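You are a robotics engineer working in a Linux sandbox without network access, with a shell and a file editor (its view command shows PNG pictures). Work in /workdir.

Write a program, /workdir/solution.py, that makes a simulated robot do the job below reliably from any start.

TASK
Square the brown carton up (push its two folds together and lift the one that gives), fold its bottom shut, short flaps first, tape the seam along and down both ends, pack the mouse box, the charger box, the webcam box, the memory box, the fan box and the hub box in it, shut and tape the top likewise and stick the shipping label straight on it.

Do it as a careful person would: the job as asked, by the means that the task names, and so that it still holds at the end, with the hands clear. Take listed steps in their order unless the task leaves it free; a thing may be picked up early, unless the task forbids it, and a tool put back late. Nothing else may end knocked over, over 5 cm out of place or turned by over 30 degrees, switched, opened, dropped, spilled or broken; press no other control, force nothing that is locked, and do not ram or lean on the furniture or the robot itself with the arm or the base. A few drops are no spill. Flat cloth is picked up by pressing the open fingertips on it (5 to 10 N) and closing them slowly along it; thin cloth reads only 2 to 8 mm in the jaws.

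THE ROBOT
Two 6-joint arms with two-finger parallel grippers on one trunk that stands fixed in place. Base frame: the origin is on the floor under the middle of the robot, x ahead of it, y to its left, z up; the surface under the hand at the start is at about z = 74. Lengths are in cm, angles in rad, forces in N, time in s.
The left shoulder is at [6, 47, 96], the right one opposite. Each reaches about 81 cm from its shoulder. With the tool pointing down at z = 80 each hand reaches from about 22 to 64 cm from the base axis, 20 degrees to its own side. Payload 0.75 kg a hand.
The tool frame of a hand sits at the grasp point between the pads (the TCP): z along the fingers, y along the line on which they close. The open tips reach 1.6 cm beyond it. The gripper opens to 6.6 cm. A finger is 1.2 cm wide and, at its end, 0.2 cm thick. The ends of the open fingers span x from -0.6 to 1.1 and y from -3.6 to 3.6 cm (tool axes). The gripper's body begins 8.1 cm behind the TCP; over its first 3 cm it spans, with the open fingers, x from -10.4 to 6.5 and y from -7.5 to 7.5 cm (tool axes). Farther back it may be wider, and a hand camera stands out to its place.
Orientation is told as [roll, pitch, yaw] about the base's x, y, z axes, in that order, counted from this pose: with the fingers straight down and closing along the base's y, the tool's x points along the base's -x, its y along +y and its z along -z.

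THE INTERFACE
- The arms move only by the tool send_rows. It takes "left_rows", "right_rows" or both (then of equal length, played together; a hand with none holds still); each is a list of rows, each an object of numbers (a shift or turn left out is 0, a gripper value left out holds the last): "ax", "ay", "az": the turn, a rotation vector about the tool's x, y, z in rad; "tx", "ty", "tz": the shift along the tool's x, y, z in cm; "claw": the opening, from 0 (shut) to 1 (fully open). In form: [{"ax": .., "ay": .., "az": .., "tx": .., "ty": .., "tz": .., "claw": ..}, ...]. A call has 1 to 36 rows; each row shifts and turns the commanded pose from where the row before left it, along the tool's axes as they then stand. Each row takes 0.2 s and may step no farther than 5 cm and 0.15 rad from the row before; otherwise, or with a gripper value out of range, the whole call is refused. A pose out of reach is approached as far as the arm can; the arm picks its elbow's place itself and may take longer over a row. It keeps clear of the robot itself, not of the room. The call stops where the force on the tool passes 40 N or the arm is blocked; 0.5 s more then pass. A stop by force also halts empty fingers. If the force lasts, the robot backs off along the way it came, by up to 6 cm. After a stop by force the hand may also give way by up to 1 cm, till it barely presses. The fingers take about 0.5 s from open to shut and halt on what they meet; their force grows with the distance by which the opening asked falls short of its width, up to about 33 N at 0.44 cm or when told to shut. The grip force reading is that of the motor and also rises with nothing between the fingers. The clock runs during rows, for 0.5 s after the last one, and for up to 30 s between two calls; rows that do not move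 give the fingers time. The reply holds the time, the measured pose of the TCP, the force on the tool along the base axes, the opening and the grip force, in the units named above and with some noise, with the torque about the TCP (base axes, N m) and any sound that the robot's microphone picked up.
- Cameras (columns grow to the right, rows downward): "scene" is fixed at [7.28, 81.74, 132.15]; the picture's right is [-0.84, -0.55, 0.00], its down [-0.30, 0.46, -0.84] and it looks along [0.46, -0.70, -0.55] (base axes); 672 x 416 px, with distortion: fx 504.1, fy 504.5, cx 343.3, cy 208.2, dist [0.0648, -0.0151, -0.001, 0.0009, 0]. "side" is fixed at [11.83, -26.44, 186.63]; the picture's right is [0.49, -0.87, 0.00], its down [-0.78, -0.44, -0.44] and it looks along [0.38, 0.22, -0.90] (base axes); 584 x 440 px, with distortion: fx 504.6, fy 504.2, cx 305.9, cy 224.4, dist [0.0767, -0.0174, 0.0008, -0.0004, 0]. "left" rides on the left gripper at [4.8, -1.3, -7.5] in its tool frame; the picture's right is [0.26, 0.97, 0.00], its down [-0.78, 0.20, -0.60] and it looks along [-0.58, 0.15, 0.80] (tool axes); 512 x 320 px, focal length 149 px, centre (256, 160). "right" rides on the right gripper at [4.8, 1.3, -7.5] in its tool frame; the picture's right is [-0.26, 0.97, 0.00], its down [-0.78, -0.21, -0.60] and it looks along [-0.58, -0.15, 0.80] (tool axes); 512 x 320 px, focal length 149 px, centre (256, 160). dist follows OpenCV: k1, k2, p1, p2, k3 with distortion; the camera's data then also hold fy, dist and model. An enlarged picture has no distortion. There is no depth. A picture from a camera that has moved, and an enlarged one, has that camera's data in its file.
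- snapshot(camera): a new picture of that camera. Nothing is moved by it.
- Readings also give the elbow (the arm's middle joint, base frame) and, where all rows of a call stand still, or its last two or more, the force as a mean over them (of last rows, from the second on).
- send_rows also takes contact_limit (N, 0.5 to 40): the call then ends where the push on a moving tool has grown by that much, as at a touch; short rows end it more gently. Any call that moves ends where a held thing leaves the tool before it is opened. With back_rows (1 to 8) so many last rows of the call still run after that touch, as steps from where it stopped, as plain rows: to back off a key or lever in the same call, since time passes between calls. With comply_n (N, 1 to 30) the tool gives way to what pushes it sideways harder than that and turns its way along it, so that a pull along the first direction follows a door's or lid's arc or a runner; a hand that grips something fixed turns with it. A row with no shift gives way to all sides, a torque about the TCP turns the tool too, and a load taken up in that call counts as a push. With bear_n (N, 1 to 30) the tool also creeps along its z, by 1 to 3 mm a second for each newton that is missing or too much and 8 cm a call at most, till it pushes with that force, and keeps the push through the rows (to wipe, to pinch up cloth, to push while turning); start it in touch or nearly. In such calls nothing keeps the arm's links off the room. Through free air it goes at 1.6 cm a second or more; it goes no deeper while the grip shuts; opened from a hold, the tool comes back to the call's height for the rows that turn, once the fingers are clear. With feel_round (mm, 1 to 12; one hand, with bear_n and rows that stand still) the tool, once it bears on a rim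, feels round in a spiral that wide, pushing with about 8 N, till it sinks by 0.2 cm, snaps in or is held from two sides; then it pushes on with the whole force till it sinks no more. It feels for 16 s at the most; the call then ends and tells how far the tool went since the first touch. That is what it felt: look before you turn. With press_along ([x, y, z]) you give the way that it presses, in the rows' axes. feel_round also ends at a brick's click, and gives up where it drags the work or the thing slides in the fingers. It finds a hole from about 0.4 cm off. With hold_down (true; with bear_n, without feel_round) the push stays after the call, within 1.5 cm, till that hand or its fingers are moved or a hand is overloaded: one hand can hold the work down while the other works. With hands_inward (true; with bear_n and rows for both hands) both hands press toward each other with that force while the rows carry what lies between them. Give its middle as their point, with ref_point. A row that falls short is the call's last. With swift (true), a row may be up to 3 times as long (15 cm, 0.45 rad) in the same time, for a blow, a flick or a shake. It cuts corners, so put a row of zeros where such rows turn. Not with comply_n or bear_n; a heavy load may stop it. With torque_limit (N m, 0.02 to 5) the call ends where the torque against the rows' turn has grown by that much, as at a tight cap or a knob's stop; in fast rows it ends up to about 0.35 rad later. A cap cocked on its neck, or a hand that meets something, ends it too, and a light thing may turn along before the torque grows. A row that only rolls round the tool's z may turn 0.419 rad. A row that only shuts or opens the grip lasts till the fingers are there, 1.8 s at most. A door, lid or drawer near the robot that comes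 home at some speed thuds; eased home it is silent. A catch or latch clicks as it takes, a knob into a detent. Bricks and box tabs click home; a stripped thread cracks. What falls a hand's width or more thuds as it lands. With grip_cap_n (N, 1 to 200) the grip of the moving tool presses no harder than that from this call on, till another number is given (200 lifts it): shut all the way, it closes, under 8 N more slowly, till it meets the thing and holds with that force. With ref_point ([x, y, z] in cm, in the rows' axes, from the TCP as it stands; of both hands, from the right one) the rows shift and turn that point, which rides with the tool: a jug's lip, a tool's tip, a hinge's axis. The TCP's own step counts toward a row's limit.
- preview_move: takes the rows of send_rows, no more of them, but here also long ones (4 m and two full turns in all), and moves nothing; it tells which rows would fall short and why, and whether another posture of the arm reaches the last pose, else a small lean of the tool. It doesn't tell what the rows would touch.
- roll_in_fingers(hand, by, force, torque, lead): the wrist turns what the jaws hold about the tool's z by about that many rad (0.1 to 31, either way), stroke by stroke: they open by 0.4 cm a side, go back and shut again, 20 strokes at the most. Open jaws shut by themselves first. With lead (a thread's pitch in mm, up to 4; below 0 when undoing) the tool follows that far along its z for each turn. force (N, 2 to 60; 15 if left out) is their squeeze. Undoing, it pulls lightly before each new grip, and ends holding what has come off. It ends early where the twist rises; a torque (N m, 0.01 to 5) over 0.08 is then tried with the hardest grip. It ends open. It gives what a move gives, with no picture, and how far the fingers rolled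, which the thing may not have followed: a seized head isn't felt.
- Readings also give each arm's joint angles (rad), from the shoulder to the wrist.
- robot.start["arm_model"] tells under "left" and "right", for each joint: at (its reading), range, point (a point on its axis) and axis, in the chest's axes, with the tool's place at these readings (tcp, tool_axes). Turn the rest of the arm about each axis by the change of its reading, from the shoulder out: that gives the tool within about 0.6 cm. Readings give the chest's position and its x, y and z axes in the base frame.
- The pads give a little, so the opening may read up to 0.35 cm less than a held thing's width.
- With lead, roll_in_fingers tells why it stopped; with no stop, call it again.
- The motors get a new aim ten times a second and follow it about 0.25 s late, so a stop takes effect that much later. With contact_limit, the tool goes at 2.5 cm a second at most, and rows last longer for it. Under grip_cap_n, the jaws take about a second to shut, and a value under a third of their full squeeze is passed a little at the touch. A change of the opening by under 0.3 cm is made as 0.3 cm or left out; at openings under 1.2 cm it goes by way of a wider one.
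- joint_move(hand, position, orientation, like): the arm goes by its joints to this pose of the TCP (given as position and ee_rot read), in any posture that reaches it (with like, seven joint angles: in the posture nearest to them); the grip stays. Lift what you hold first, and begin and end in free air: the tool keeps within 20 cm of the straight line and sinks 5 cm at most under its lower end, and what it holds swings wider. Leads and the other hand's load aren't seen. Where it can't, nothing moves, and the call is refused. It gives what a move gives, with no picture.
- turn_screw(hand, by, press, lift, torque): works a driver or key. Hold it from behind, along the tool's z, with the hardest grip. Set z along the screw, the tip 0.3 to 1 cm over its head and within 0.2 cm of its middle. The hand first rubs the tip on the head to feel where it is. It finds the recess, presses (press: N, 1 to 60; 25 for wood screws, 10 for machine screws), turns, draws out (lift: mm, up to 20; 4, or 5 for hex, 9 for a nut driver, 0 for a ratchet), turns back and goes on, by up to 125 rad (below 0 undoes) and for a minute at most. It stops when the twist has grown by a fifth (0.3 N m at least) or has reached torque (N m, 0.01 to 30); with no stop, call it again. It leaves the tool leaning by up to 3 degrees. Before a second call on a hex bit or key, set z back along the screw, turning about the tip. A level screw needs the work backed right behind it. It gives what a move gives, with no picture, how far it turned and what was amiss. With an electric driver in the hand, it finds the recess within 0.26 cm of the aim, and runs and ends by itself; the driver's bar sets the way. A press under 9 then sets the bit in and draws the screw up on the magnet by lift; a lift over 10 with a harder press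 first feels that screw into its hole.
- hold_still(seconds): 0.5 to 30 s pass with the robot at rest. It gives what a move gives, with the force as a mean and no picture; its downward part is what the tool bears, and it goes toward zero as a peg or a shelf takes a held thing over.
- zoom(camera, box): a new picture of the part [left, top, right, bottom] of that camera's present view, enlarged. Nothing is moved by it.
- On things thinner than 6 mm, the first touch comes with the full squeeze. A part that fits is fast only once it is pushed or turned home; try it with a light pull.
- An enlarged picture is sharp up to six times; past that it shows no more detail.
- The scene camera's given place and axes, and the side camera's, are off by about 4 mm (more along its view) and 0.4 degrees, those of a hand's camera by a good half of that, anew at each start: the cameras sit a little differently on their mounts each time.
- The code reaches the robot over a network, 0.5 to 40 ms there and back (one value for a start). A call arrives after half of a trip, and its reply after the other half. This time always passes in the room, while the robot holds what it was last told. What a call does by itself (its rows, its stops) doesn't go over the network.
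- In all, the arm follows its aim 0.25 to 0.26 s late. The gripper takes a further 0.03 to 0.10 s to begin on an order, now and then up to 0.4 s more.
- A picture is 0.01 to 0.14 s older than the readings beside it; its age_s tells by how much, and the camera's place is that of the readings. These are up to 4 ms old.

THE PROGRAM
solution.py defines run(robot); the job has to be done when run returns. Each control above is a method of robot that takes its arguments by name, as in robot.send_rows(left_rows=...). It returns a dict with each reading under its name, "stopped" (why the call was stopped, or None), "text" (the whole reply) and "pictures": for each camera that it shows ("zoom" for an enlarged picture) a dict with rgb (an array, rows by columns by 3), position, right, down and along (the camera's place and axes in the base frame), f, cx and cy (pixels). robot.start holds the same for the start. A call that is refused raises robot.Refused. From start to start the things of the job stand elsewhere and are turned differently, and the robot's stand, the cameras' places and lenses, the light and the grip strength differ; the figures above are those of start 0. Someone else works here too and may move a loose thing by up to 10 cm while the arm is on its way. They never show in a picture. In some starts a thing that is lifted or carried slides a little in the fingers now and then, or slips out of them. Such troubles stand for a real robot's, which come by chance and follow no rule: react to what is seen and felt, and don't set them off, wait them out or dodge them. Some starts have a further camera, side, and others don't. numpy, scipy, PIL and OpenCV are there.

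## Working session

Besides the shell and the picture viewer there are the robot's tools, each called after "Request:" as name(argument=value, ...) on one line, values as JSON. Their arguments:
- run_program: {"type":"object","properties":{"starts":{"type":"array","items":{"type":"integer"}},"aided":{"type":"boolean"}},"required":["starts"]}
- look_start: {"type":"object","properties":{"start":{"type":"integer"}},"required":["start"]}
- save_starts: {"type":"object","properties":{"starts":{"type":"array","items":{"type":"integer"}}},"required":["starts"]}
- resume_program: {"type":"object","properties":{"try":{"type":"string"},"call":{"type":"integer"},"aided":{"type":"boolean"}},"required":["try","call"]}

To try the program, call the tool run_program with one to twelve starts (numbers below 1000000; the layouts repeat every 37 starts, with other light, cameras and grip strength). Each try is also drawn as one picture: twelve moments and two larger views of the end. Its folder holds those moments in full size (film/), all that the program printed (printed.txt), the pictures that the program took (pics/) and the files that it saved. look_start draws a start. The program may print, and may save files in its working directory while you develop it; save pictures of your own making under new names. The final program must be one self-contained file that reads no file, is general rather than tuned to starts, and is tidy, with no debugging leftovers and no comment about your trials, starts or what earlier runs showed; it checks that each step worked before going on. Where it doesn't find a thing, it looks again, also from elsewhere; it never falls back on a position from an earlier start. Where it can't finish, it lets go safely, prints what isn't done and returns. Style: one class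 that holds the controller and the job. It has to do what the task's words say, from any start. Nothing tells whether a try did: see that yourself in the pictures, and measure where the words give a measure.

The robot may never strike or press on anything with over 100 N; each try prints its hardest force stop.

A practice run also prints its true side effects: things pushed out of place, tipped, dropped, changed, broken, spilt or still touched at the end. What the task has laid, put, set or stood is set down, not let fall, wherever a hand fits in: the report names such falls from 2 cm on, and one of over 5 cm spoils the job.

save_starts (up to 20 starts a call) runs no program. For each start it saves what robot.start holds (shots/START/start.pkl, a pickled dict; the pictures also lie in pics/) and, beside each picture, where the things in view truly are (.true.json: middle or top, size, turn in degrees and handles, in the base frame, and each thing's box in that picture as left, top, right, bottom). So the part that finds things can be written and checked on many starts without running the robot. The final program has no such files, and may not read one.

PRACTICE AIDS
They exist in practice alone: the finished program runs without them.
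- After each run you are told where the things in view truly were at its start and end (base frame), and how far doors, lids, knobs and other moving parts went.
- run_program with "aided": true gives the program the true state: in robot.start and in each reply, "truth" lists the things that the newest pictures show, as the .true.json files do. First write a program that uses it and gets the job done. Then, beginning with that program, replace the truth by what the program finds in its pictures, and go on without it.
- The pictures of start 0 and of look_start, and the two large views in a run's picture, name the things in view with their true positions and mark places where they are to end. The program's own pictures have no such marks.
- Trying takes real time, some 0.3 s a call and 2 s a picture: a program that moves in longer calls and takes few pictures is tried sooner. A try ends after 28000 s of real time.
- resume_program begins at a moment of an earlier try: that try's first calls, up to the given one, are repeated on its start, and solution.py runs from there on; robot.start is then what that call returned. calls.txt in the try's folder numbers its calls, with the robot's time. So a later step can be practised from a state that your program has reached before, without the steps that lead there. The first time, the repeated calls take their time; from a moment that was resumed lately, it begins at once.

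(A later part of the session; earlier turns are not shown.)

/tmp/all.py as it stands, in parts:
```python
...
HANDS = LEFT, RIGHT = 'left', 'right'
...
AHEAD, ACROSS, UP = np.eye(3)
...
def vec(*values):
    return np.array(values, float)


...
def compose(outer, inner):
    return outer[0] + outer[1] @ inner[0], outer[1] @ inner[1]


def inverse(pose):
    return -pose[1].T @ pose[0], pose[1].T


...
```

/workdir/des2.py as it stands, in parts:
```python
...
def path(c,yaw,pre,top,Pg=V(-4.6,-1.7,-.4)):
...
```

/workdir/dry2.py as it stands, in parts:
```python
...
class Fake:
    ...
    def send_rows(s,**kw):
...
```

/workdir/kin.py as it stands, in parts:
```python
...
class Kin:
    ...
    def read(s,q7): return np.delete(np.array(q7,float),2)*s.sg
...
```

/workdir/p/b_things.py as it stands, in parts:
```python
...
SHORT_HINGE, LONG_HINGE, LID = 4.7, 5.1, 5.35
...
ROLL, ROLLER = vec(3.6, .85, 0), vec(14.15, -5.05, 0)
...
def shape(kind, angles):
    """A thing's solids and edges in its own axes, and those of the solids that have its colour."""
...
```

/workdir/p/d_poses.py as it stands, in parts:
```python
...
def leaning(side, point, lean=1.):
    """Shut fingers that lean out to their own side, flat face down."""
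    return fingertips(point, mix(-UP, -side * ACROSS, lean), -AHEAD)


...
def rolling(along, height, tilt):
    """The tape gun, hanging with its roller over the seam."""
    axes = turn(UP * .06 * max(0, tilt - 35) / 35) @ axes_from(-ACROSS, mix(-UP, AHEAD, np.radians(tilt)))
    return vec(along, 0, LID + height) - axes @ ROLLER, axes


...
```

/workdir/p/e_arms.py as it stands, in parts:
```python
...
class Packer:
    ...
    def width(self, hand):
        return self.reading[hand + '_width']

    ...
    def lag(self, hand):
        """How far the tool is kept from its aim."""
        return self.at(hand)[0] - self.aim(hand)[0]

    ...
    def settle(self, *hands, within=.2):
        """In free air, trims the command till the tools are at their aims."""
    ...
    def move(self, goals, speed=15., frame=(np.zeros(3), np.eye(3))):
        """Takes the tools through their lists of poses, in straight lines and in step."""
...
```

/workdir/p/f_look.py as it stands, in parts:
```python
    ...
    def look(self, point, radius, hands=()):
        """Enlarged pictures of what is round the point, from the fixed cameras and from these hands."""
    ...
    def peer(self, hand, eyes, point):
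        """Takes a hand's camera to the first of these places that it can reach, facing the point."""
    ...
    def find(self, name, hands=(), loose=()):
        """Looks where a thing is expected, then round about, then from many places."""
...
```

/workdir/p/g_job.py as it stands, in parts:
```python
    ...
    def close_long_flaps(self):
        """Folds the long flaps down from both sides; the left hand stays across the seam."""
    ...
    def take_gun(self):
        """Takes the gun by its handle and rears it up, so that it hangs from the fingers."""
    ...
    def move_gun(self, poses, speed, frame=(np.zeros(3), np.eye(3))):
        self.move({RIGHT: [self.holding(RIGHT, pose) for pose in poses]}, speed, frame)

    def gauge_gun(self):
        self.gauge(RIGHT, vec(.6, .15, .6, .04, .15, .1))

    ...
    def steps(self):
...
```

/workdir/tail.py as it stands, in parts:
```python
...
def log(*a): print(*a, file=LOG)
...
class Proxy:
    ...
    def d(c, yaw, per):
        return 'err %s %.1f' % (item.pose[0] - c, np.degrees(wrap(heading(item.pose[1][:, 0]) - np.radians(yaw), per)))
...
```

```bash
cd /workdir && ls runs/072_start7 | grep -v "^f0" ; ls runs/072_start7/film; ./sl 072 16 v | cut -c1-190 | sed -n 18,50p; cat x/off.py 2>/dev/null || cat off.py
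```

```text
calls.txt
film
film.png
log.txt
pics
printed.txt
s10.pkl
s11.pkl
s12.pkl
s13.pkl
s14.pkl
s15.pkl
s16.pkl
s17.pkl
s18.pkl
s2.pkl
s3.pkl
s4.pkl
s5.pkl
s6.pkl
s7.pkl
s8.pkl
s9.pkl
solution.py
00_0s.png
01_42s.png
02_71s.png
03_122s.png
04_184s.png
05_265s.png
06_335s.png
07_465s.png
08_650s.png
09_854s.png
10_948s.png
11_1068s.png
 . 599 t932 r [37.2 -33. 80.8] lag[-0.1 -0.1 -0.1] F[4. 2. -3.] w4.60 settle:901 take_gun:1568 tape_seam:1598
 . 600 t933 r [37.2 -32.9 76.9] lag[-0. -0.1 0.] F[1. 1. 3.] w4.60 take_gun:1569 tape_seam:1598
 . 601 t935 r [37.2 -32.9 76.8] lag[-0.1 -0.1 -0.1] F[3. 1. 9.] w2.18 grip:875 take_gun:1571 tape_seam:1598
 . 603 t944 r [47. -26.1 117.7] lag[0.1 -0.2 0.] F[8. -0. -3.] w2.18 take_gun:1575 tape_seam:1598
 . 604 t946 r [51.9 -6.3 107.4] lag[-0.2 -0.1 0.6] F[-9. -5. -3.] w2.18 roll:1595 tape_seam:1600
 607 gauge gun slid [0.08 0.07 -0.14] [-0.3 2. 0.8] w 2.18 | err [-0.14 0.05 -0.05] 1.4 tilt 92 | gauge_gun:1581 tape_seam:1601
 609 spot carton crate [38.37 -6.24 79.2] yaw -0.1 [-0. 90. 90. 89. 90.] q0.95 c0.60 moved 0.0 | err [-0.19 0.11 0.] -0.1 bat=89 baw=91 frt=90 let=90 rit=90 riw=89 | tape_seam:1602
 . 610 t948 r [52.1 -6.2 106.8] lag[0. -0. -0.1] F[3. 1. -8.] w2.18 roll:1595 tape_seam:1603
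 . 611 t950 r [51.6 -6.3 99.6] lag[-0. -0.2 0.6] F[1. 0. -3.] w2.18 roll:1595 tape_seam:1605
 612 heard: rip, snap, rip
 . 612 t954 r [50.9 -6.6 103.1] lag[0.5 -0.5 -0.] F[4. -0. -8.] w2.42 roll:1595 tape_seam:1606
 . 613 t958 r [46.8 -6.2 106.] lag[0. -0.1 -0.1] F[7. 3. -8.] w2.18 roll:1595 tape_seam:1608
 614 heard: snap, rip
 . 614 t961 r [50.8 -6.6 103.8] lag[0.1 -0.4 0.6] F[-8. -3. -3.] w2.18 roll:1595 tape_seam:1609
 . 615 t964 r [46.8 -6.3 106.] lag[-0. -0.1 -0.2] F[8. 3. -7.] w2.18 roll:1595 tape_seam:1608
 616 heard: rip, rip
 . 616 t967 r [43.3 -6.4 105.4] lag[0.1 -0.3 2.2] F[6. 3. 3.] w2.18 roll:1595 tape_seam:1609
 . 617 t970 l [37.1 0.4 85.2] lag[0.7 -0.2 1.8] F[-6. 8. 18.] w0.00 tape_seam:1610
 618 heard: rip, rip, rip, rip
 . 618 t975 r [27.8 -6.4 105.3] lag[0.1 -0.3 2.1] F[5. 3. 5.] w2.18 roll:1595 tape_seam:1611
 . 619 t978 r [22.4 -6.3 104.8] lag[-0.2 -0.1 -0.1] F[5. 4. -7.] w2.18 roll:1595 tape_seam:1612
 . 620 t981 r [8.9 -7.2 94.2] lag[0. -0.1 0.2] F[0. 2. -0.] w2.18 roll:1595 tape_seam:1613
 . 621 t988 r [10.8 -6.8 95.1] lag[0.2 -0.2 -0.1] F[3. 4. -10.] w2.48 roll:1595 tape_seam:1614
 624 gauge gun slid [0.38 -0.34 -0.53] [-1.1 4. -4.] w 2.48 | err [0.06 0.43 1.17] 5.0 tilt 91 | gauge_gun:1581 tape_seam:1615
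 625 heard: snap
 . 625 t992 r [17.7 -6.5 112.8] lag[-0.1 -0.2 -0.1] F[1. 2. -7.] w2.46 roll:1595 tape_seam:1616
 . 626 t994 l [36.9 11.1 92.9] lag[0.5 0. -0.5] F[5. -4. -2.] w0.00 tape_seam:1617
 . 627 t997 r [38. -22.5 113.5] lag[-0.2 -0.3 0.2] F[-6. 0. -6.] w2.36 tape_seam:1618
 . 628 t998 r [46.5 -26.3 118.3] lag[-0.3 -0.3 0.3] F[-6. 0. -7.] w2.34 put_gun_back:1584 tape_seam:1619
 631 gauge gun slid [0.62 -0.41 0.35] [1.5 -0.2 -4.1] w 2.34 | err [-0.08 -0.01 -0.04] 8.9 tilt 89 | gauge_gun:1581 put_gun_back:1585 tape_seam:1619
 . 633 t1008 r [36.6 -33.1 77.] lag[0.3 -0.1 0.3] F[0. -1. 7.] w2.18 put_gun_back:1586 tape_seam:1619
 . 634 t1009 r [36.4 -33.3 76.5] lag[0.1 -0.2 -0.1] F[0. 1. 3.] w4.58 grip:875 release:883 put_gun_back:1587
 . 635 t1010 r [36.2 -33.2 88.5] lag[-0.1 -0.2 -0.1] F[0. 0. -4.] w4.58 put_gun_back:1589 tape_seam:1619
"""offline helpers: load parts, captured views"""
import pickle,sys,time,glob
exec(''.join(open(f).read() for f in sorted(glob.glob('/workdir/p/[abc]_*.py'))))
np.set_printoptions(precision=2,suppress=True,linewidth=170)
STARTS=[0,1,2,3,4,7,15,19,23,29,33,36]
def load(st):
    o,t,T=pickle.load(open(f'/workdir/runs/068_start{st}/cal.pkl','rb'))
    def mk(c,Q,p): v=view_of(c,p,Q.get(c),None); v.Q=Q; v.pose=v.told; return v
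    return [mk(*a) for a in o],[mk(*a) for a in t],T
def hide(views,E):
    for v in views:
        v.pose=camera_pose(v,E[v.camera]); v.hidden=np.vstack([PLATFORM]+[grown(arm_solids(h,v.Q[h],E[h],6.6),.3) for h in HANDS])
def true_things(T):
    out={}
    for n in BOXES:
        t=T[n+' box']; out[n]=thing(n,t['centre'],np.radians(t['yaw']+90*(t['size'][1]>t['size'][0])))
    if 'red tape gun' in T: t=T['red tape gun']; out['gun']=thing('gun',t['centre'],np.radians(t['yaw']))
    t=T['shipping label']; out['feeder']=thing('feeder',t['centre'],np.radians(t['yaw']+90))
    y=np.radians(T['brown carton inside']['yaw']); c=vec(*T['brown carton left wall']['centre'])+3*mix(AHEAD,ACROSS,y)
    out['carton']=thing('lying',at_height(T.get('brown carton',{'centre':c})['centre'],74),y,(np.radians(88),0,0,0,0))
    return out
def draw(v,items,w=None,hidden=False):
    im=v.rgb[...,::-1].copy()
    if hidden: im[shadow(v,v.hidden)]//=2
    for it in items:
        e=world_edges(it); m=edge_marks(v,e,solids_of(it),.5)
        if m:
            for a,b in project(v,e[m.index]): cv2.line(im,tuple((a*16).astype(int).tolist()),tuple((b*16).astype(int).tolist()),(255,0,255),1,cv2.LINE_AA,4)
    return cv2.resize(im,(w,int(w*.7)),interpolation=cv2.INTER_AREA) if w else im
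def sheet(ims,cols):
    while len(ims)%cols: ims.append(ims[0]*0)
    cv2.imwrite('/workdir/v/m.png',np.vstack([np.hstack(ims[i:i+cols]) for i in range(0,len(ims),cols)]))
def wood(V,Ts=()):
    G=grid(vec(50,0,TABLE),17,60,2).reshape(-1,3); W={}
    for v in V: px=project(v,G); W.setdefault(v.camera,[]).append(sample(v.rgb,px[None])[0][within(v,px)&~crossed(v.pose[0],G,v.hidden)])
    for v in list(V)+list(Ts): v.wood=np.median(np.vstack(W[v.camera]),0)
NONE=np.zeros((0,5,3))
def survey(V):
    I={}; oth=lambda:np.vstack([NONE]+[solids_of(i) for i in I.values()])
    I['carton']=best_match(thing('lying',(40,8,74),-np.pi/2,(np.radians(88),0,0,0,0)),V,oth(),np.r_[ON_TABLE,np.zeros(5)],np.radians(np.arange(-60,61,8)),(22,25))
    I['gun']=best_match(thing('gun',(44,-32,76.9)),V,oth(),ON_TABLE,ALL_ROUND,(20,28))
    I['feeder']=best_match(thing('feeder',(52,-46,81.5)),V,oth(),ON_TABLE,HALF_ROUND,(26,24))
    for n in ('mouse','webcam','memory','fan','charger','hub'): I[n]=best_match(thing(n,(50,22,74+BOXES[n][2]/2)),V,oth(),ON_TABLE,HALF_ROUND,(28,46))
    return I
def errs(I,T):
    s=''
    for n,t in true_things(T).items():
        i=I[n]; d=i.pose[0]-t.pose[0]; a=np.degrees(wrap(heading(i.pose[1][:,0])-heading(t.pose[1][:,0]),np.pi if n in BOXES else 2*np.pi))
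        s+=' %s %.1f %.1f %.0f q%.0f c%.0f|'%(n[:3],d[0],d[1],a,100*i.quality,100*getattr(i,'colour',0))
    return s
def kept(pat):
    f=sorted(glob.glob('/workdir/runs/'+pat))[0]; name,item,V,a,others,T=pickle.load(open(f,'rb'))
    for v in V: v.rgb=cv2.imdecode(v.rgb,1); v.shades=np.log(v.rgb.astype('f4')+30)
    return name,item,V,a,others,T
```

View /workdir/start0/pics/000_side.png

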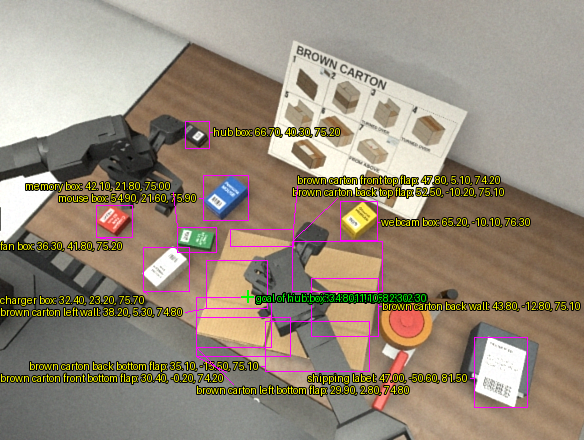

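```bash
cd /workdir && cat > x/g0.py <<'E'
ims=[v.rgb for v in s.look(vec(76,3,90),17) if v.camera=='side']; cv2.imwrite('leaflet.png',ims[0][...,::-1])
s.close_long_flaps(); s.take_gun(); frame=s.things['carton'].pose
s.move_gun([rolling(13.8,3,10)],10,frame); s.gauge_gun(); frame=s.find('carton').pose
s.move_gun([rolling(13.8,3,10)],10,frame); s.settle(RIGHT)
pickle.dump(({k: v for k, v in vars(s).items() if k != 'robot'}, s.robot.n), open('s99.pkl', 'wb'))
raise SystemExit
E
cat > x/tl.py <<'E'
# tape lab helpers (exec'd)
frame=s.things['carton'].pose; IMS=[]
W=lambda *p:compose(frame,(vec(*p),np.eye(3)))[0]
def roller():
    p=compose(inverse(frame),compose(s.things['gun'].pose,(ROLLER,np.eye(3))))[0]; return p-LID*UP
def shot(tag,pt=None,r=6,cams=('scene','side')):
    pt=W(*(roller()+LID*UP)) if pt is None else W(pt[0],pt[1],pt[2]+LID)
    V=[v for v in s.look(pt,r,[c for c in cams if c in HANDS]) if v.camera in cams]
    im=np.hstack([cv2.resize(v.rgb[...,::-1],(390,300),interpolation=cv2.INTER_AREA) for v in V]).copy()
    cv2.putText(im,tag,(4,16),0,.5,(255,255,255),2); cv2.putText(im,tag,(4,16),0,.5,(0,0,160),1); IMS.append(im); cv2.imwrite('t%02d.jpg'%len(IMS),im)
    t=s.robot.T.get('red tape gun'); g=s.things['gun'].pose
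    log('     truth-gun in gun axes',g[1].T@(vec(*t['centre'])-g[0]),'yaw',t['yaw'],'tilt',t['tilt'], 'carton', s.robot.T.get('brown carton',{}).get('centre'))
def R(speed,*steps,pic=False,**k):
    s.move_gun([rolling(*st) if len(st)==3 else st for st in steps],speed,frame)
    snd=re.findall(r'heard: (.*)',s.reading['text'])
    tag='%s w%.2f %s'%(steps[-1] if len(steps[-1])==3 else '',s.width(RIGHT),' '.join(snd))
    log(s.robot.n,tag,'roller',roller(),'lag',s.lag(RIGHT),'F',np.round(s.reading['right_force']),'T',s.reading['right_torque'])
    if pic: shot(tag,**k)
def save(i): pickle.dump(({k: v for k, v in vars(s).items() if k != 'robot'}, s.robot.n), open('s%d.pkl'%i, 'wb'))
def aside(): s.move({LEFT: [leaning(1, vec(-2, across, LID + rise)) for across, rise in ((-1.3, 1.5), (5.5, 1.5), (5.5, -2))]}, 7, frame)
E
./build run=072_start7 from=5 pre=g0
```

```text
resume 072_start7 call 263
```

Request:
resume_program(try="072_start7", call=263, aided=true)

```text
start 7: the program ran to its end; ended at 518 s after 39 calls; force stops 0; side effects: parcel front bottom is still touched; parcel gun is still touched; parcel back bottom is still touched; picture: runs/074_start7/film.png
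truly, at the start (base frame, cm): brown carton middle [38.3, 10.3, 74.2], turned -70.0 degrees; mouse box middle [47.7, 34.4, 75.9], turned -76.0 degrees; brown carton inside top [34.1, 8.8, 82.3], turned -70.0 degrees; charger box middle [32.4, 45.8, 75.7], turned 35.0 degrees; webcam box middle [61.7, 29.8, 76.3], turned -133.0 degrees; memory box middle [44.0, 44.7, 75.0], turned -122.0 degrees; fan box middle [53.6, 48.4, 75.2], turned -87.0 degrees; hub box middle [60.6, 19.7, 75.2], turned -98.0 degrees; shipping label middle [61.9, -39.9, 81.5], turned -82.0 degrees; brown carton front bottom flap middle [29.7, 7.3, 74.2], turned to 0.0 degrees (shut 90.0, open 0.0); brown carton left bottom flap middle [29.1, 10.2, 74.8], turned to 0.0 degrees (shut 90.0, open 0.0); brown carton back bottom flap middle [35.1, -7.8, 75.1], turned to 0.0 degrees (shut 90.0, open 0.0); brown carton left wall middle [37.3, 13.1, 74.8], turned to 2.0 degrees (shut 90.0, open 0.0); brown carton right bottom flap middle [36.4, -10.5, 74.5], turned to -0.0 degrees (shut 90.0, open 0.0); brown carton back wall middle [43.7, -4.8, 75.1], turned to 178.0 degrees (shut 90.0, open 0.0); brown carton right wall middle [44.7, -7.6, 74.5], turned to 2.0 degrees (shut 90.0, open 0.0)
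truly, at the end (base frame, cm): brown carton middle [38.1, -14.3, 87.1], turned -1.0 degrees; mouse box middle [34.6, 58.7, 75.9], turned -60.0 degrees; brown carton inside top [38.2, -6.2, 91.6], turned -1.0 degrees; charger box middle [32.4, 45.8, 75.7], turned 35.0 degrees; webcam box middle [56.9, 58.6, 76.3], turned 30.0 degrees; memory box middle [44.0, 44.7, 75.0], turned -122.0 degrees; fan box middle [53.6, 48.4, 75.2], turned -87.0 degrees; hub box middle [44.9, 60.2, 75.2], turned 8.0 degrees; shipping label middle [61.9, -39.9, 81.5], turned -82.0 degrees; brown carton front bottom flap middle [38.1, -10.3, 92.2], turned to 90.3 degrees (shut 90.0, open 0.0); brown carton back bottom flap middle [38.4, -2.0, 92.3], turned to 88.5 degrees (shut 90.0, open 0.0); brown carton left bottom flap middle [31.1, -6.1, 91.8], turned to 90.0 degrees (shut 90.0, open 0.0); red tape gun middle [54.5, -6.1, 110.3], turned -3.0 degrees; brown carton right bottom flap middle [45.4, -6.2, 91.8], turned to 90.0 degrees (shut 90.0, open 0.0); brown carton back wall middle [38.4, 2.0, 87.1], turned to 90.6 degrees (shut 90.0, open 0.0); brown carton left wall middle [27.1, -6.0, 87.1], turned to 89.4 degrees (shut 90.0, open 0.0)
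truly, parts that move: brown carton front bottom flap turns from 90 (shut) to 0 (open) degrees: 0 at the start, -0.9 to 90.3 on the way, 90.3 at the end; brown carton left bottom flap turns from 90 (shut) to 0 (open) degrees: 0 at the start, 0 to 141.8 on the way, 90 at the end; brown carton back bottom flap turns from 90 (shut) to 0 (open) degrees: 0 at the start, -2.6 to 88.5 on the way, 88.5 at the end; brown carton left wall turns from 90 (shut) to 0 (open) degrees: 2 at the start, 2 to 96.8 on the way, 89.4 at the end; brown carton right bottom flap turns from 90 (shut) to 0 (open) degrees: -0 at the start, -0 to 141.5 on the way, 90 at the end; brown carton back wall turns from 90 (shut) to 0 (open) degrees: 178 at the start, 45 to 178 on the way, 90.6 at the end; brown carton right wall turns from 90 (shut) to 0 (open) degrees: 2 at the start, 2 to 135 on the way, 89.4 at the end; brown carton left top flap turns from 90 (shut) to 0 (open) degrees: 0 at the start, 0 to 0 on the way, 0 at the end
```

```bash
cd /workdir && cat > x/e1.py <<'E'
exec(open('/workdir/x/tl.py').read())
R(6,(9,2.5,10),pic=1,r=4)
for h in (1.1,.8,.5,.2): R(2,(9,h,10))
shot('pressed',r=4)
for u in (8.5,8,7.5,7,6,5): R(2,(u,.2,10))
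shot('rolled',pt=(8,0,0))
R(3,(5,3.5,10),pic=1,pt=(7,0,1))
R(3,(3,3.5,10),pic=1,pt=(7,0,1))
R(3,(3,.2,10),pic=1,pt=(7,0,1))
for u in (4,5,6): R(2,(u,.2,10))
R(3,(6,3.5,10),pic=1,pt=(7,0,1))
for h in (5,6,7,8,9,10,11,12,13): R(3,(6,h,10),pic=h in(7,10,13),pt=(7,0,4),r=8)
raise SystemExit
E
./build run=074_start7 from=99 pre=e1 v=0
```

```text
resume 074_start7 call 302
```

View /workdir/runs/074_start7/leaflet.png

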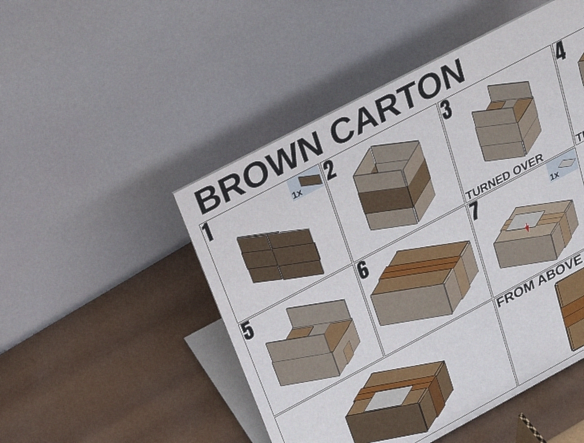

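Request:
resume_program(try="074_start7", call=302, aided=true)

```text
start 7: the program ran to its end; ended at 548 s after 47 calls; force stops 0; side effects: parcel front bottom is still touched; parcel gun is still touched; picture: runs/075_start7/film.png
truly, at the start (base frame, cm): brown carton middle [38.3, 10.3, 74.2], turned -70.0 degrees; mouse box middle [47.7, 34.4, 75.9], turned -76.0 degrees; brown carton inside top [34.1, 8.8, 82.3], turned -70.0 degrees; charger box middle [32.4, 45.8, 75.7], turned 35.0 degrees; webcam box middle [61.7, 29.8, 76.3], turned -133.0 degrees; memory box middle [44.0, 44.7, 75.0], turned -122.0 degrees; fan box middle [53.6, 48.4, 75.2], turned -87.0 degrees; hub box middle [60.6, 19.7, 75.2], turned -98.0 degrees; shipping label middle [61.9, -39.9, 81.5], turned -82.0 degrees; brown carton front bottom flap middle [29.7, 7.3, 74.2], turned to 0.0 degrees (shut 90.0, open 0.0); brown carton left bottom flap middle [29.1, 10.2, 74.8], turned to 0.0 degrees (shut 90.0, open 0.0); brown carton back bottom flap middle [35.1, -7.8, 75.1], turned to 0.0 degrees (shut 90.0, open 0.0); brown carton left wall middle [37.3, 13.1, 74.8], turned to 2.0 degrees (shut 90.0, open 0.0); brown carton right bottom flap middle [36.4, -10.5, 74.5], turned to -0.0 degrees (shut 90.0, open 0.0); brown carton back wall middle [43.7, -4.8, 75.1], turned to 178.0 degrees (shut 90.0, open 0.0); brown carton right wall middle [44.7, -7.6, 74.5], turned to 2.0 degrees (shut 90.0, open 0.0)
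truly, at the end (base frame, cm): brown carton middle [38.1, -14.4, 87.1], turned 0.0 degrees; mouse box middle [34.6, 58.7, 75.9], turned -60.0 degrees; brown carton inside top [38.2, -6.2, 91.6], turned 0.0 degrees; charger box middle [32.4, 45.8, 75.7], turned 35.0 degrees; webcam box middle [56.9, 58.6, 76.3], turned 30.0 degrees; memory box middle [44.0, 44.7, 75.0], turned -122.0 degrees; fan box middle [53.6, 48.4, 75.2], turned -87.0 degrees; hub box middle [44.9, 60.2, 75.2], turned 8.0 degrees; shipping label middle [61.9, -39.9, 81.5], turned -82.0 degrees; brown carton front bottom flap middle [38.1, -10.3, 92.2], turned to 90.3 degrees (shut 90.0, open 0.0); brown carton back bottom flap middle [38.4, -2.1, 92.2], turned to 89.9 degrees (shut 90.0, open 0.0); brown carton left bottom flap middle [31.1, -6.2, 91.8], turned to 90.0 degrees (shut 90.0, open 0.0); red tape gun middle [46.8, -6.4, 119.7], turned 2.0 degrees; brown carton right bottom flap middle [45.4, -6.2, 91.8], turned to 90.0 degrees (shut 90.0, open 0.0); brown carton back wall middle [38.4, 2.0, 87.1], turned to 90.6 degrees (shut 90.0, open 0.0); brown carton left wall middle [27.1, -6.1, 87.1], turned to 89.4 degrees (shut 90.0, open 0.0)
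truly, parts that move: brown carton front bottom flap turns from 90 (shut) to 0 (open) degrees: 0 at the start, 0 to 90.3 on the way, 90.3 at the end; brown carton left bottom flap turns from 90 (shut) to 0 (open) degrees: 0 at the start, 0 to 90 on the way, 90 at the end; brown carton back bottom flap turns from 90 (shut) to 0 (open) degrees: 0 at the start, -0.1 to 90 on the way, 89.9 at the end; brown carton left wall turns from 90 (shut) to 0 (open) degrees: 2 at the start, 2 to 89.4 on the way, 89.4 at the end; brown carton right bottom flap turns from 90 (shut) to 0 (open) degrees: -0 at the start, -0 to 90 on the way, 90 at the end; brown carton back wall turns from 90 (shut) to 0 (open) degrees: 178 at the start, 90.6 to 178 on the way, 90.6 at the end; brown carton right wall turns from 90 (shut) to 0 (open) degrees: 2 at the start, 2 to 89.4 on the way, 89.4 at the end; brown carton back top flap turns from 90 (shut) to 0 (open) degrees: -0.1 at the start, -0.1 to -0.1 on the way, -0.1 at the end
```

```bash
cd /workdir && cat > tm <<'E'
#!/usr/bin/env python3
import sys,glob,os,cv2,numpy as np
d=max(glob.glob('/workdir/runs/*'),key=os.path.getmtime); F=sorted(glob.glob(d+'/t[0-9][0-9].jpg'))
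cols=int(sys.argv[1]) if len(sys.argv)>1 else 2
if len(sys.argv)>2: F=[F[int(i)-1] for i in sys.argv[2:]]
I=[cv2.imread(f) for f in F]; w=max(i.shape[1] for i in I); I=[np.pad(i,((0,0),(0,w-i.shape[1]),(0,0))) for i in I]
while len(I)%cols: I.append(I[0]*0)
cv2.imwrite('/workdir/v/m.png',np.vstack([np.hstack(I[i:i+cols]) for i in range(0,len(I),cols)]))
E
chmod +x tm; ./tm 2; cat $(ls -td runs/* | head -1)/log.txt | grep -v "^    [0-9]* heard" | sed -E 's/ +/ /g; s/\[ /[/g' | cut -c1-170
```

```text
303 (9, 2.5, 10) w2.18 roller [8.92 0.06 2.24] lag [0.08 0.09 -0.26] F [9. 4. -4.] T [-0.01, 0.12, 0.11]
 truth-gun in gun axes [0.68 -0.03 -0.06] yaw 4.0 tilt 91 carton [38.1, -14.3, 87.1]
306 (9, 1.1, 10) w2.18 roller [8.87 0.24 1.75] lag [-0.2 0.01 0.65] F [1. 2. 1.] T [-0.14, 0.12, -0.14]
307 (9, 0.8, 10) w2.18 rip roller [8.89 0.33 1.74] lag [-0.27 -0.01 0.94] F [0. 1. 2.] T [-0.18, 0.12, -0.11]
308 (9, 0.5, 10) w2.18 roller [8.89 0.41 1.71] lag [-0.26 -0.02 1.2 ] F [2. 1. 4.] T [-0.29, 0.12, -0.15]
309 (9, 0.2, 10) w2.18 roller [8.91 0.54 1.77] lag [-0.29 -0.04 1.56] F [2. -1. 5.] T [-0.3, 0.14, -0.15]
 truth-gun in gun axes [0.67 0.04 -0.01] yaw 12.0 tilt 92 carton [38.1, -14.3, 87.1]
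312 (8.5, 0.2, 10) w2.18 roller [8.64 0.48 1.74] lag [-0.17 -0.14 1.53] F [8. 4. 3.] T [0.09, 0.04, 0.09]
313 (8, 0.2, 10) w2.18 roller [8.38 0.35 1.73] lag [-0.06 -0.21 1.51] F [7. 3. 2.] T [0.04, -0.06, 0.09]
314 (7.5, 0.2, 10) w2.18 roller [7.96 0.32 1.69] lag [0.02 -0.19 1.48] F [8. 4. 1.] T [-0.01, -0.03, 0.16]
315 (7, 0.2, 10) w2.18 roller [7.42 0.36 1.65] lag [0. -0.18 1.44] F [7. 3. 2.] T [-0.02, -0.06, 0.13]
316 (6, 0.2, 10) w2.18 rip roller [6.42 0.36 1.7 ] lag [-0.06 -0.17 1.49] F [7. 3. 3.] T [0.01, -0.1, 0.15]
317 (5, 0.2, 10) w2.18 rip roller [5.46 0.33 1.69] lag [-0.01 -0.24 1.48] F [8. 2. 2.] T [-0.02, -0.07, 0.13]
 truth-gun in gun axes [0.61 -0. -0.01] yaw 10.0 tilt 92 carton [38.1, -14.3, 87.1]
320 (5, 3.5, 10) w2.18 roller [4.87 0.03 3.35] lag [0.09 0.05 -0.16] F [0. -0. -8.] T [0.08, 0.16, 0.11]
 truth-gun in gun axes [0.68 -0.03 -0.07] yaw 1.0 tilt 90 carton [38.1, -14.4, 87.1]
323 (3, 3.5, 10) w2.18 roller [2.87 0.06 3.32] lag [0.03 0.05 -0.18] F [6. 4. -4.] T [0.0, 0.09, 0.15]
 truth-gun in gun axes [0.67 0.02 0.04] yaw 1.0 tilt 90 carton [38.1, -14.4, 87.1]
326 (3, 0.2, 10) w2.18 rip roller [2.87 0.42 1.64] lag [-0.24 -0.1 1.43] F [0. 1. 5.] T [-0.29, 0.15, -0.1]
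 truth-gun in gun axes [0.52 0.05 0.03] yaw 9.0 tilt 92 carton [38.1, -14.4, 87.1]
329 (4, 0.2, 10) w2.18 rip roller [3.82 0.26 1.72] lag [-0.2 -0.23 1.52] F [-6. -3. 2.] T [-0.07, 0.31, -0.17]
330 (5, 0.2, 10) w2.18 roller [4.7 0.31 1.74] lag [-0.28 -0.16 1.54] F [-6. -3. 2.] T [-0.06, 0.3, -0.17]
331 (6, 0.2, 10) w2.18 rip roller [5.63 0.3 1.64] lag [-0.29 -0.17 1.43] F [-6. -2. 1.] T [0.01, 0.3, -0.15]
332 (6, 3.5, 10) w2.18 roller [6.03 -0.1 3.4 ] lag [0.18 -0.15 -0.1 ] F [0. 1. -8.] T [0.09, 0.16, 0.15]
 truth-gun in gun axes [0.66 0.07 0.04] yaw 1.0 tilt 90 carton [38.1, -14.4, 87.1]
335 (6, 5, 10) w2.18 roller [6.01 -0.14 4.82] lag [0.16 -0.16 -0.18] F [0. 0. -7.] T [0.08, 0.18, 0.1]
336 (6, 6, 10) w2.18 roller [6.02 -0.21 5.85] lag [0.2 -0.26 -0.15] F [-0. 0. -8.] T [0.09, 0.19, 0.11]
337 (6, 7, 10) w2.18 roller [6.07 -0.23 6.92] lag [0.19 -0.26 -0.08] F [2. 1. -7.] T [0.1, 0.18, 0.13]
 truth-gun in gun axes [0.68 0.04 -0.08] yaw 0.0 tilt 90 carton [38.1, -14.4, 87.1]
340 (6, 8, 10) w2.18 roller [6.08 -0.19 7.74] lag [0.28 -0.23 -0.26] F [1. 0. -7.] T [0.1, 0.15, 0.13]
341 (6, 9, 10) w2.18 roller [6.06 -0.2 8.91] lag [0.22 -0.26 -0.09] F [2. 1. -7.] T [0.04, 0.13, 0.13]
342 (6, 10, 10) w2.18 roller [6.03 -0.24 9.79] lag [0.19 -0.27 -0.21] F [1. 0. -8.] T [0.05, 0.15, 0.13]
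 truth-gun in gun axes [0.65 0.06 0.01] yaw 0.0 tilt 90 carton [38.1, -14.4, 87.1]
345 (6, 11, 10) w2.18 snap roller [6.12 -0.21 10.86] lag [0.27 -0.25 -0.14] F [1. 0. -8.] T [0.06, 0.13, 0.08]
346 (6, 12, 10) w2.18 roller [6.09 -0.25 11.77] lag [0.24 -0.28 -0.23] F [1. 0. -8.] T [0.03, 0.16, 0.03]
347 (6, 13, 10) w2.18 roller [6.05 -0.2 12.98] lag [0.13 -0.3 -0.02] F [-2. -1. -7.] T [0.09, 0.15, -0.15]
 truth-gun in gun axes [0.54 0.02 0. ] yaw 2.0 tilt 90 carton [38.1, -14.4, 87.1]
stopped as asked
END call 349 t 548 real 54
```

View /workdir/v/m.png

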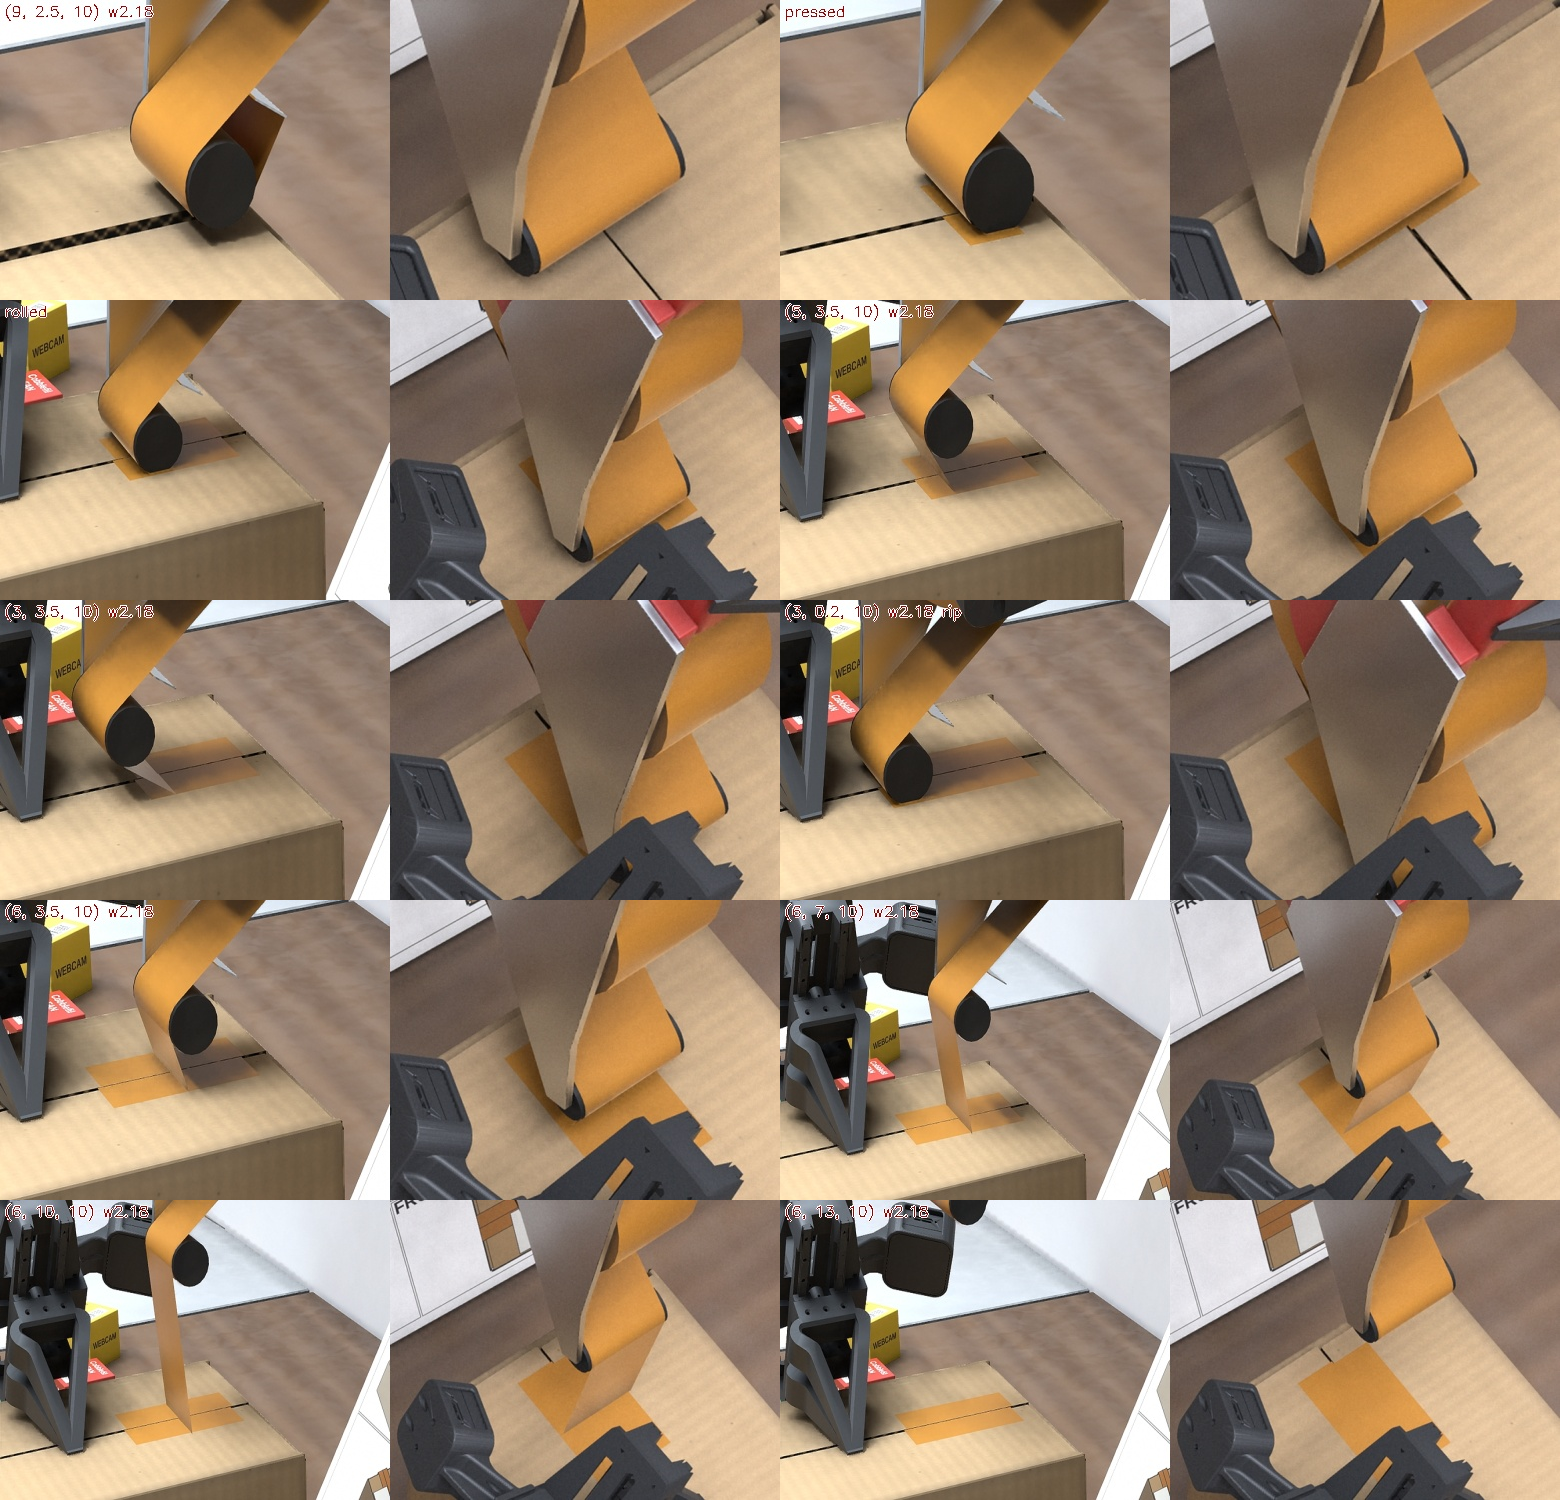

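```bash
cd /workdir && grep -E "gauge" runs/074_start7/log.txt | cut -c1-200; cat >> x/tl.py <<'E'
def far(tag='far'):
    s.peer(LEFT,[W(23,y,z) for y in(8,12,16) for z in (9,13)],W(11,0,3)); shot(tag,pt=(11,0,-2),r=6,cams=(LEFT,))
def cap(n): s.reading=s.robot.send_rows(right_rows=[{'claw':0.}]*2,grip_cap_n=n)
E
cat > x/e2.py <<'E'
exec(open('/workdir/x/tl.py').read())
log('grip',s.reading['right_finger_force'])
R(6,(13.3,-3.5,5))
for st in ((12,-3.5,3),(11,-3.5,2),(10.3,-3,1),(9.6,-2.3,0),(8.9,-1.6,-1),(8.2,-.9,-2),(7.5,-.2,-3)): R(4,st)
R(4,(12.5,-.2,8)); R(4,(12.5,2.7,10),(10,2.7,10),pic=1,pt=(10,0,0))
R(2.5,(10,-.2,10)); R(3,(5,-.2,10)); aside(); R(4,(-10,-.2,10),pic=1)
R(2.5,(-11,1,10),(-12.5,1.5,10),(-14,1.5,15),pic=1)
R(8,(-14,.5,35),(-13.3,-.2,68),pic=1)
save(98)
for st in ((-12,0,68),(-11,0,68),(-10,0,68),(-9.3,0,68),(-9.3,2.5,68),(-9.3,-1.5,68),(-14,-3,55)): R(2.5,st,pic=1,pt=(-12,0,-2))
R(5,(-16,-4.5,35),(-17,9,20),pic=1,pt=(-12,0,-2))
s.move({LEFT: [leaning(1, vec(-2, 16, LID + 8))]}, 15, frame)
far()
raise SystemExit
E
./build run=074_start7 from=99 pre=e2 v=0
cat > tl <<'E'
#!/bin/bash
./tm ${1:-2}; cat $(ls -td runs/* | head -1)/log.txt | grep -v "^    [0-9]* heard" | { [ -n "$T" ] && cat || grep -v truth-gun; } | sed -E 's/ +/ /g; s/\[ /[/g' | cut -c1-170
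E
chmod +x tl
```

```text
   298 gauge gun slid [ 0.08 -0.19 -0.07] [-0.5  1.5  0.3] w 2.18 | err [-0.15  0.03  0.03] 2.3 tilt 91 | gauge_gun:1592 <module>:3 <module>:74
resume 074_start7 call 302
```

Request:
resume_program(try="074_start7", call=302, aided=true)

```text
start 7: the program ran to its end; ended at 564 s after 49 calls; force stops 0; side effects: parcel gun is still touched; picture: runs/076_start7/film.png
truly, at the start (base frame, cm): brown carton middle [38.3, 10.3, 74.2], turned -70.0 degrees; mouse box middle [47.7, 34.4, 75.9], turned -76.0 degrees; brown carton inside top [34.1, 8.8, 82.3], turned -70.0 degrees; charger box middle [32.4, 45.8, 75.7], turned 35.0 degrees; webcam box middle [61.7, 29.8, 76.3], turned -133.0 degrees; memory box middle [44.0, 44.7, 75.0], turned -122.0 degrees; fan box middle [53.6, 48.4, 75.2], turned -87.0 degrees; hub box middle [60.6, 19.7, 75.2], turned -98.0 degrees; shipping label middle [61.9, -39.9, 81.5], turned -82.0 degrees; brown carton front bottom flap middle [29.7, 7.3, 74.2], turned to 0.0 degrees (shut 90.0, open 0.0); brown carton left bottom flap middle [29.1, 10.2, 74.8], turned to 0.0 degrees (shut 90.0, open 0.0); brown carton back bottom flap middle [35.1, -7.8, 75.1], turned to 0.0 degrees (shut 90.0, open 0.0); brown carton left wall middle [37.3, 13.1, 74.8], turned to 2.0 degrees (shut 90.0, open 0.0); brown carton right bottom flap middle [36.4, -10.5, 74.5], turned to -0.0 degrees (shut 90.0, open 0.0); brown carton back wall middle [43.7, -4.8, 75.1], turned to 178.0 degrees (shut 90.0, open 0.0); brown carton right wall middle [44.7, -7.6, 74.5], turned to 2.0 degrees (shut 90.0, open 0.0)
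truly, at the end (base frame, cm): brown carton middle [38.1, -13.8, 87.1], turned 0.0 degrees; mouse box middle [34.6, 58.7, 75.9], turned -60.0 degrees; brown carton inside top [38.2, -5.6, 91.6], turned 0.0 degrees; charger box middle [32.4, 45.8, 75.7], turned 35.0 degrees; webcam box middle [56.9, 58.6, 76.3], turned 30.0 degrees; memory box middle [44.0, 44.7, 75.0], turned -122.0 degrees; fan box middle [53.6, 48.4, 75.2], turned -87.0 degrees; hub box middle [44.9, 60.2, 75.2], turned 8.0 degrees; shipping label middle [61.9, -39.9, 81.5], turned -82.0 degrees; red tape gun middle [20.6, -6.0, 114.6], turned 6.0 degrees; brown carton back bottom flap middle [38.4, -1.5, 92.2], turned to 90.3 degrees (shut 90.0, open 0.0); brown carton back wall middle [38.4, 2.5, 87.1], turned to 90.7 degrees (shut 90.0, open 0.0); brown carton left bottom flap middle [31.2, -5.6, 91.8], turned to 90.0 degrees (shut 90.0, open 0.0); brown carton right bottom flap middle [45.4, -5.7, 91.8], turned to 90.0 degrees (shut 90.0, open 0.0); brown carton front bottom flap middle [38.2, -9.8, 92.2], turned to 90.1 degrees (shut 90.0, open 0.0); brown carton left wall middle [27.1, -5.5, 87.1], turned to 89.3 degrees (shut 90.0, open 0.0)
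truly, parts that move: brown carton front bottom flap turns from 90 (shut) to 0 (open) degrees: 0 at the start, 0 to 90.3 on the way, 90.1 at the end; brown carton left bottom flap turns from 90 (shut) to 0 (open) degrees: 0 at the start, 0 to 90.4 on the way, 90 at the end; brown carton back bottom flap turns from 90 (shut) to 0 (open) degrees: 0 at the start, 0 to 90.3 on the way, 90.3 at the end; brown carton left wall turns from 90 (shut) to 0 (open) degrees: 2 at the start, 2 to 89.4 on the way, 89.3 at the end; brown carton right bottom flap turns from 90 (shut) to 0 (open) degrees: -0 at the start, -0 to 90.4 on the way, 90 at the end; brown carton back wall turns from 90 (shut) to 0 (open) degrees: 178 at the start, 90.6 to 178 on the way, 90.7 at the end; brown carton right wall turns from 90 (shut) to 0 (open) degrees: 2 at the start, 2 to 2 on the way, 2 at the end
```

```bash
cd /workdir && T=1 ./tl
```

```text
grip 22.4
303 (13.3, -3.5, 5) w2.18 roller [13.4 -0.09 -3.35] lag [0.03 -0.07 0.16] F [2. 1. -2.] T [-0.08, 0.1, -0.16]
304 (12, -3.5, 3) w2.18 roller [12.59 -0.2 -4.09] lag [0.38 -0.11 -0.57] F [12. 5. -6.] T [0.01, -0.31, 0.11]
305 (11, -3.5, 2) w2.20 roller [12. -0.27 -3.9 ] lag [0.49 -0.21 -0.34] F [13. 4. -6.] T [-0.01, -0.49, 0.1]
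306 (10.3, -3, 1) w2.22 roller [11.6 -0.37 -3.55] lag [0.56 -0.32 -0.45] F [12. 4. -6.] T [0.0, -0.59, 0.15]
307 (9.6, -2.3, 0) w2.26 roller [11.01 -0.48 -2.94] lag [0.57 -0.4 -0.52] F [13. 3. -6.] T [0.12, -0.56, 0.1]
308 (8.9, -1.6, -1) w2.30 roller [10.38 -0.43 -2.17] lag [0.66 -0.39 -0.43] F [13. 3. -5.] T [0.0, -0.6, -0.06]
309 (8.2, -0.9, -2) w2.36 roller [9.71 -0.43 -1.59] lag [0.7 -0.38 -0.55] F [13. 4. -7.] T [0.08, -0.62, 0.09]
310 (7.5, -0.2, -3) w2.40 roller [9.08 -0.42 -0.74] lag [0.64 -0.35 -0.35] F [12. 4. -6.] T [0.05, -0.64, 0.07]
311 (12.5, -0.2, 8) w2.18 roller [12.47 -0.18 0.1 ] lag [0.02 -0.2 0.3 ] F [-8. -3. -5.] T [0.03, 0.15, -0.15]
312 (10, 2.7, 10) w2.18 roller [9.9 0.03 2.4 ] lag [0.13 -0. -0.3 ] F [8. 5. -4.] T [-0.07, 0.15, 0.18]
 truth-gun in gun axes [1.06 0.08 -0.12] yaw 11.0 tilt 92 carton [38.1, -14.3, 87.1]
315 (10, -0.2, 10) w2.18 rip roller [10.11 0.81 2. ] lag [-0.1 -0.15 2.18] F [4. 2. 11.] T [-0.19, 0.16, -0.11]
316 (5, -0.2, 10) w2.18 rip roller [5.66 0.42 2.1 ] lag [0.05 -0.39 2.27] F [8. 2. 5.] T [-0.01, -0.18, 0.14]
318 (-10, -0.2, 10) w2.18 rip, rip, rip roller [-9.36 0.44 1.95] lag [0.04 -0.44 2.12] F [5. 2. 6.] T [0.05, -0.16, 0.18]
 truth-gun in gun axes [0.89 0.06 0.07] yaw 7.0 tilt 92 carton [38.1, -14.7, 87.1]
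321 (-14, 1.5, 15) w2.18 rip roller [-14.2 -0.05 1.53] lag [0.07 -0.16 0.06] F [4. 5. -4.] T [0.04, 0.15, 0.1]
 truth-gun in gun axes [0.99 0.08 0.08] yaw -3.0 tilt 89 carton [38.1, -14.7, 87.1]
324 (-13.3, -0.2, 68) w2.18 roller [-13.4 0. -0.18] lag [0.21 -0.15 0.5 ] F [1. 1. -1.] T [-0.18, 0.36, -0.01]
 truth-gun in gun axes [1.01 -0.19 0.03] yaw 2.0 tilt 90 carton [38.1, -14.7, 87.1]
327 (-12, 0, 68) w2.28 roller [-12.49 0.18 -0.09] lag [-0.14 -0.18 0.42] F [-4. -5. -2.] T [-0.22, 0.58, -0.07]
 truth-gun in gun axes [1.23 -0.54 0.07] yaw 3.0 tilt 91 carton [38.1, -14.7, 87.1]
330 (-11, 0, 68) w2.38 roller [-11.53 0.25 -0.09] lag [-0.12 -0.15 0.5 ] F [-5. -4. -3.] T [0.0, 0.65, -0.07]
 truth-gun in gun axes [1.34 -1.08 0.11] yaw 3.0 tilt 91 carton [38.1, -14.7, 87.1]
333 (-10, 0, 68) w2.50 roller [-10.65 0.29 -0.34] lag [-0.17 -0.08 0.37] F [-6. -4. -2.] T [-0.21, 0.75, -0.11]
 truth-gun in gun axes [1.5 -1.48 -0.02] yaw 4.0 tilt 91 carton [38.1, -14.7, 87.1]
336 (-9.3, 0, 68) w2.56 roller [-10.08 0.22 -0.41] lag [-0.25 -0.16 0.37] F [-6. -4. -1.] T [-0.21, 0.81, -0.12]
 truth-gun in gun axes [1.51 -1.78 -0.01] yaw 4.0 tilt 91 carton [38.1, -14.7, 87.1]
339 (-9.3, 2.5, 68) w2.58 roller [-9.86 0.14 1.82] lag [-0.05 -0.07 0.08] F [-2. 1. -9.] T [0.14, 0.82, -0.02]
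 truth-gun in gun axes [1.55 -1.89 0.03] yaw 4.0 tilt 91 carton [38.1, -14.7, 87.1]
342 (-9.3, -1.5, 68) w2.58 roller [-9.85 0.07 -2.11] lag [0.01 -0.19 0.22] F [-2. 0. 0.] T [-0.19, 0.77, -0.03]
 truth-gun in gun axes [1.57 -1.79 0.02] yaw 4.0 tilt 91 carton [38.1, -14.7, 87.1]
345 (-14, -3, 55) w2.58 snap roller [-14.07 0.09 -3.14] lag [0.2 -0.05 0.12] F [1. 0. -10.] T [0.14, 0.25, 0.03]
 truth-gun in gun axes [1.5 -1.78 -0.06] yaw 2.0 tilt 91 carton [38.1, -14.7, 87.1]
348 (-17, 9, 20) w2.44 roller [-16.99 -0.1 8.89] lag [0.22 -0.16 -0.08] F [1. 0. -7.] T [0.02, 0.16, 0.09]
 truth-gun in gun axes [1.54 -1.22 -0.13] yaw 6.0 tilt 91 carton [38.1, -14.7, 87.1]
ABORT the hand finds no place to look from
END call 351 t 564 real 33
```

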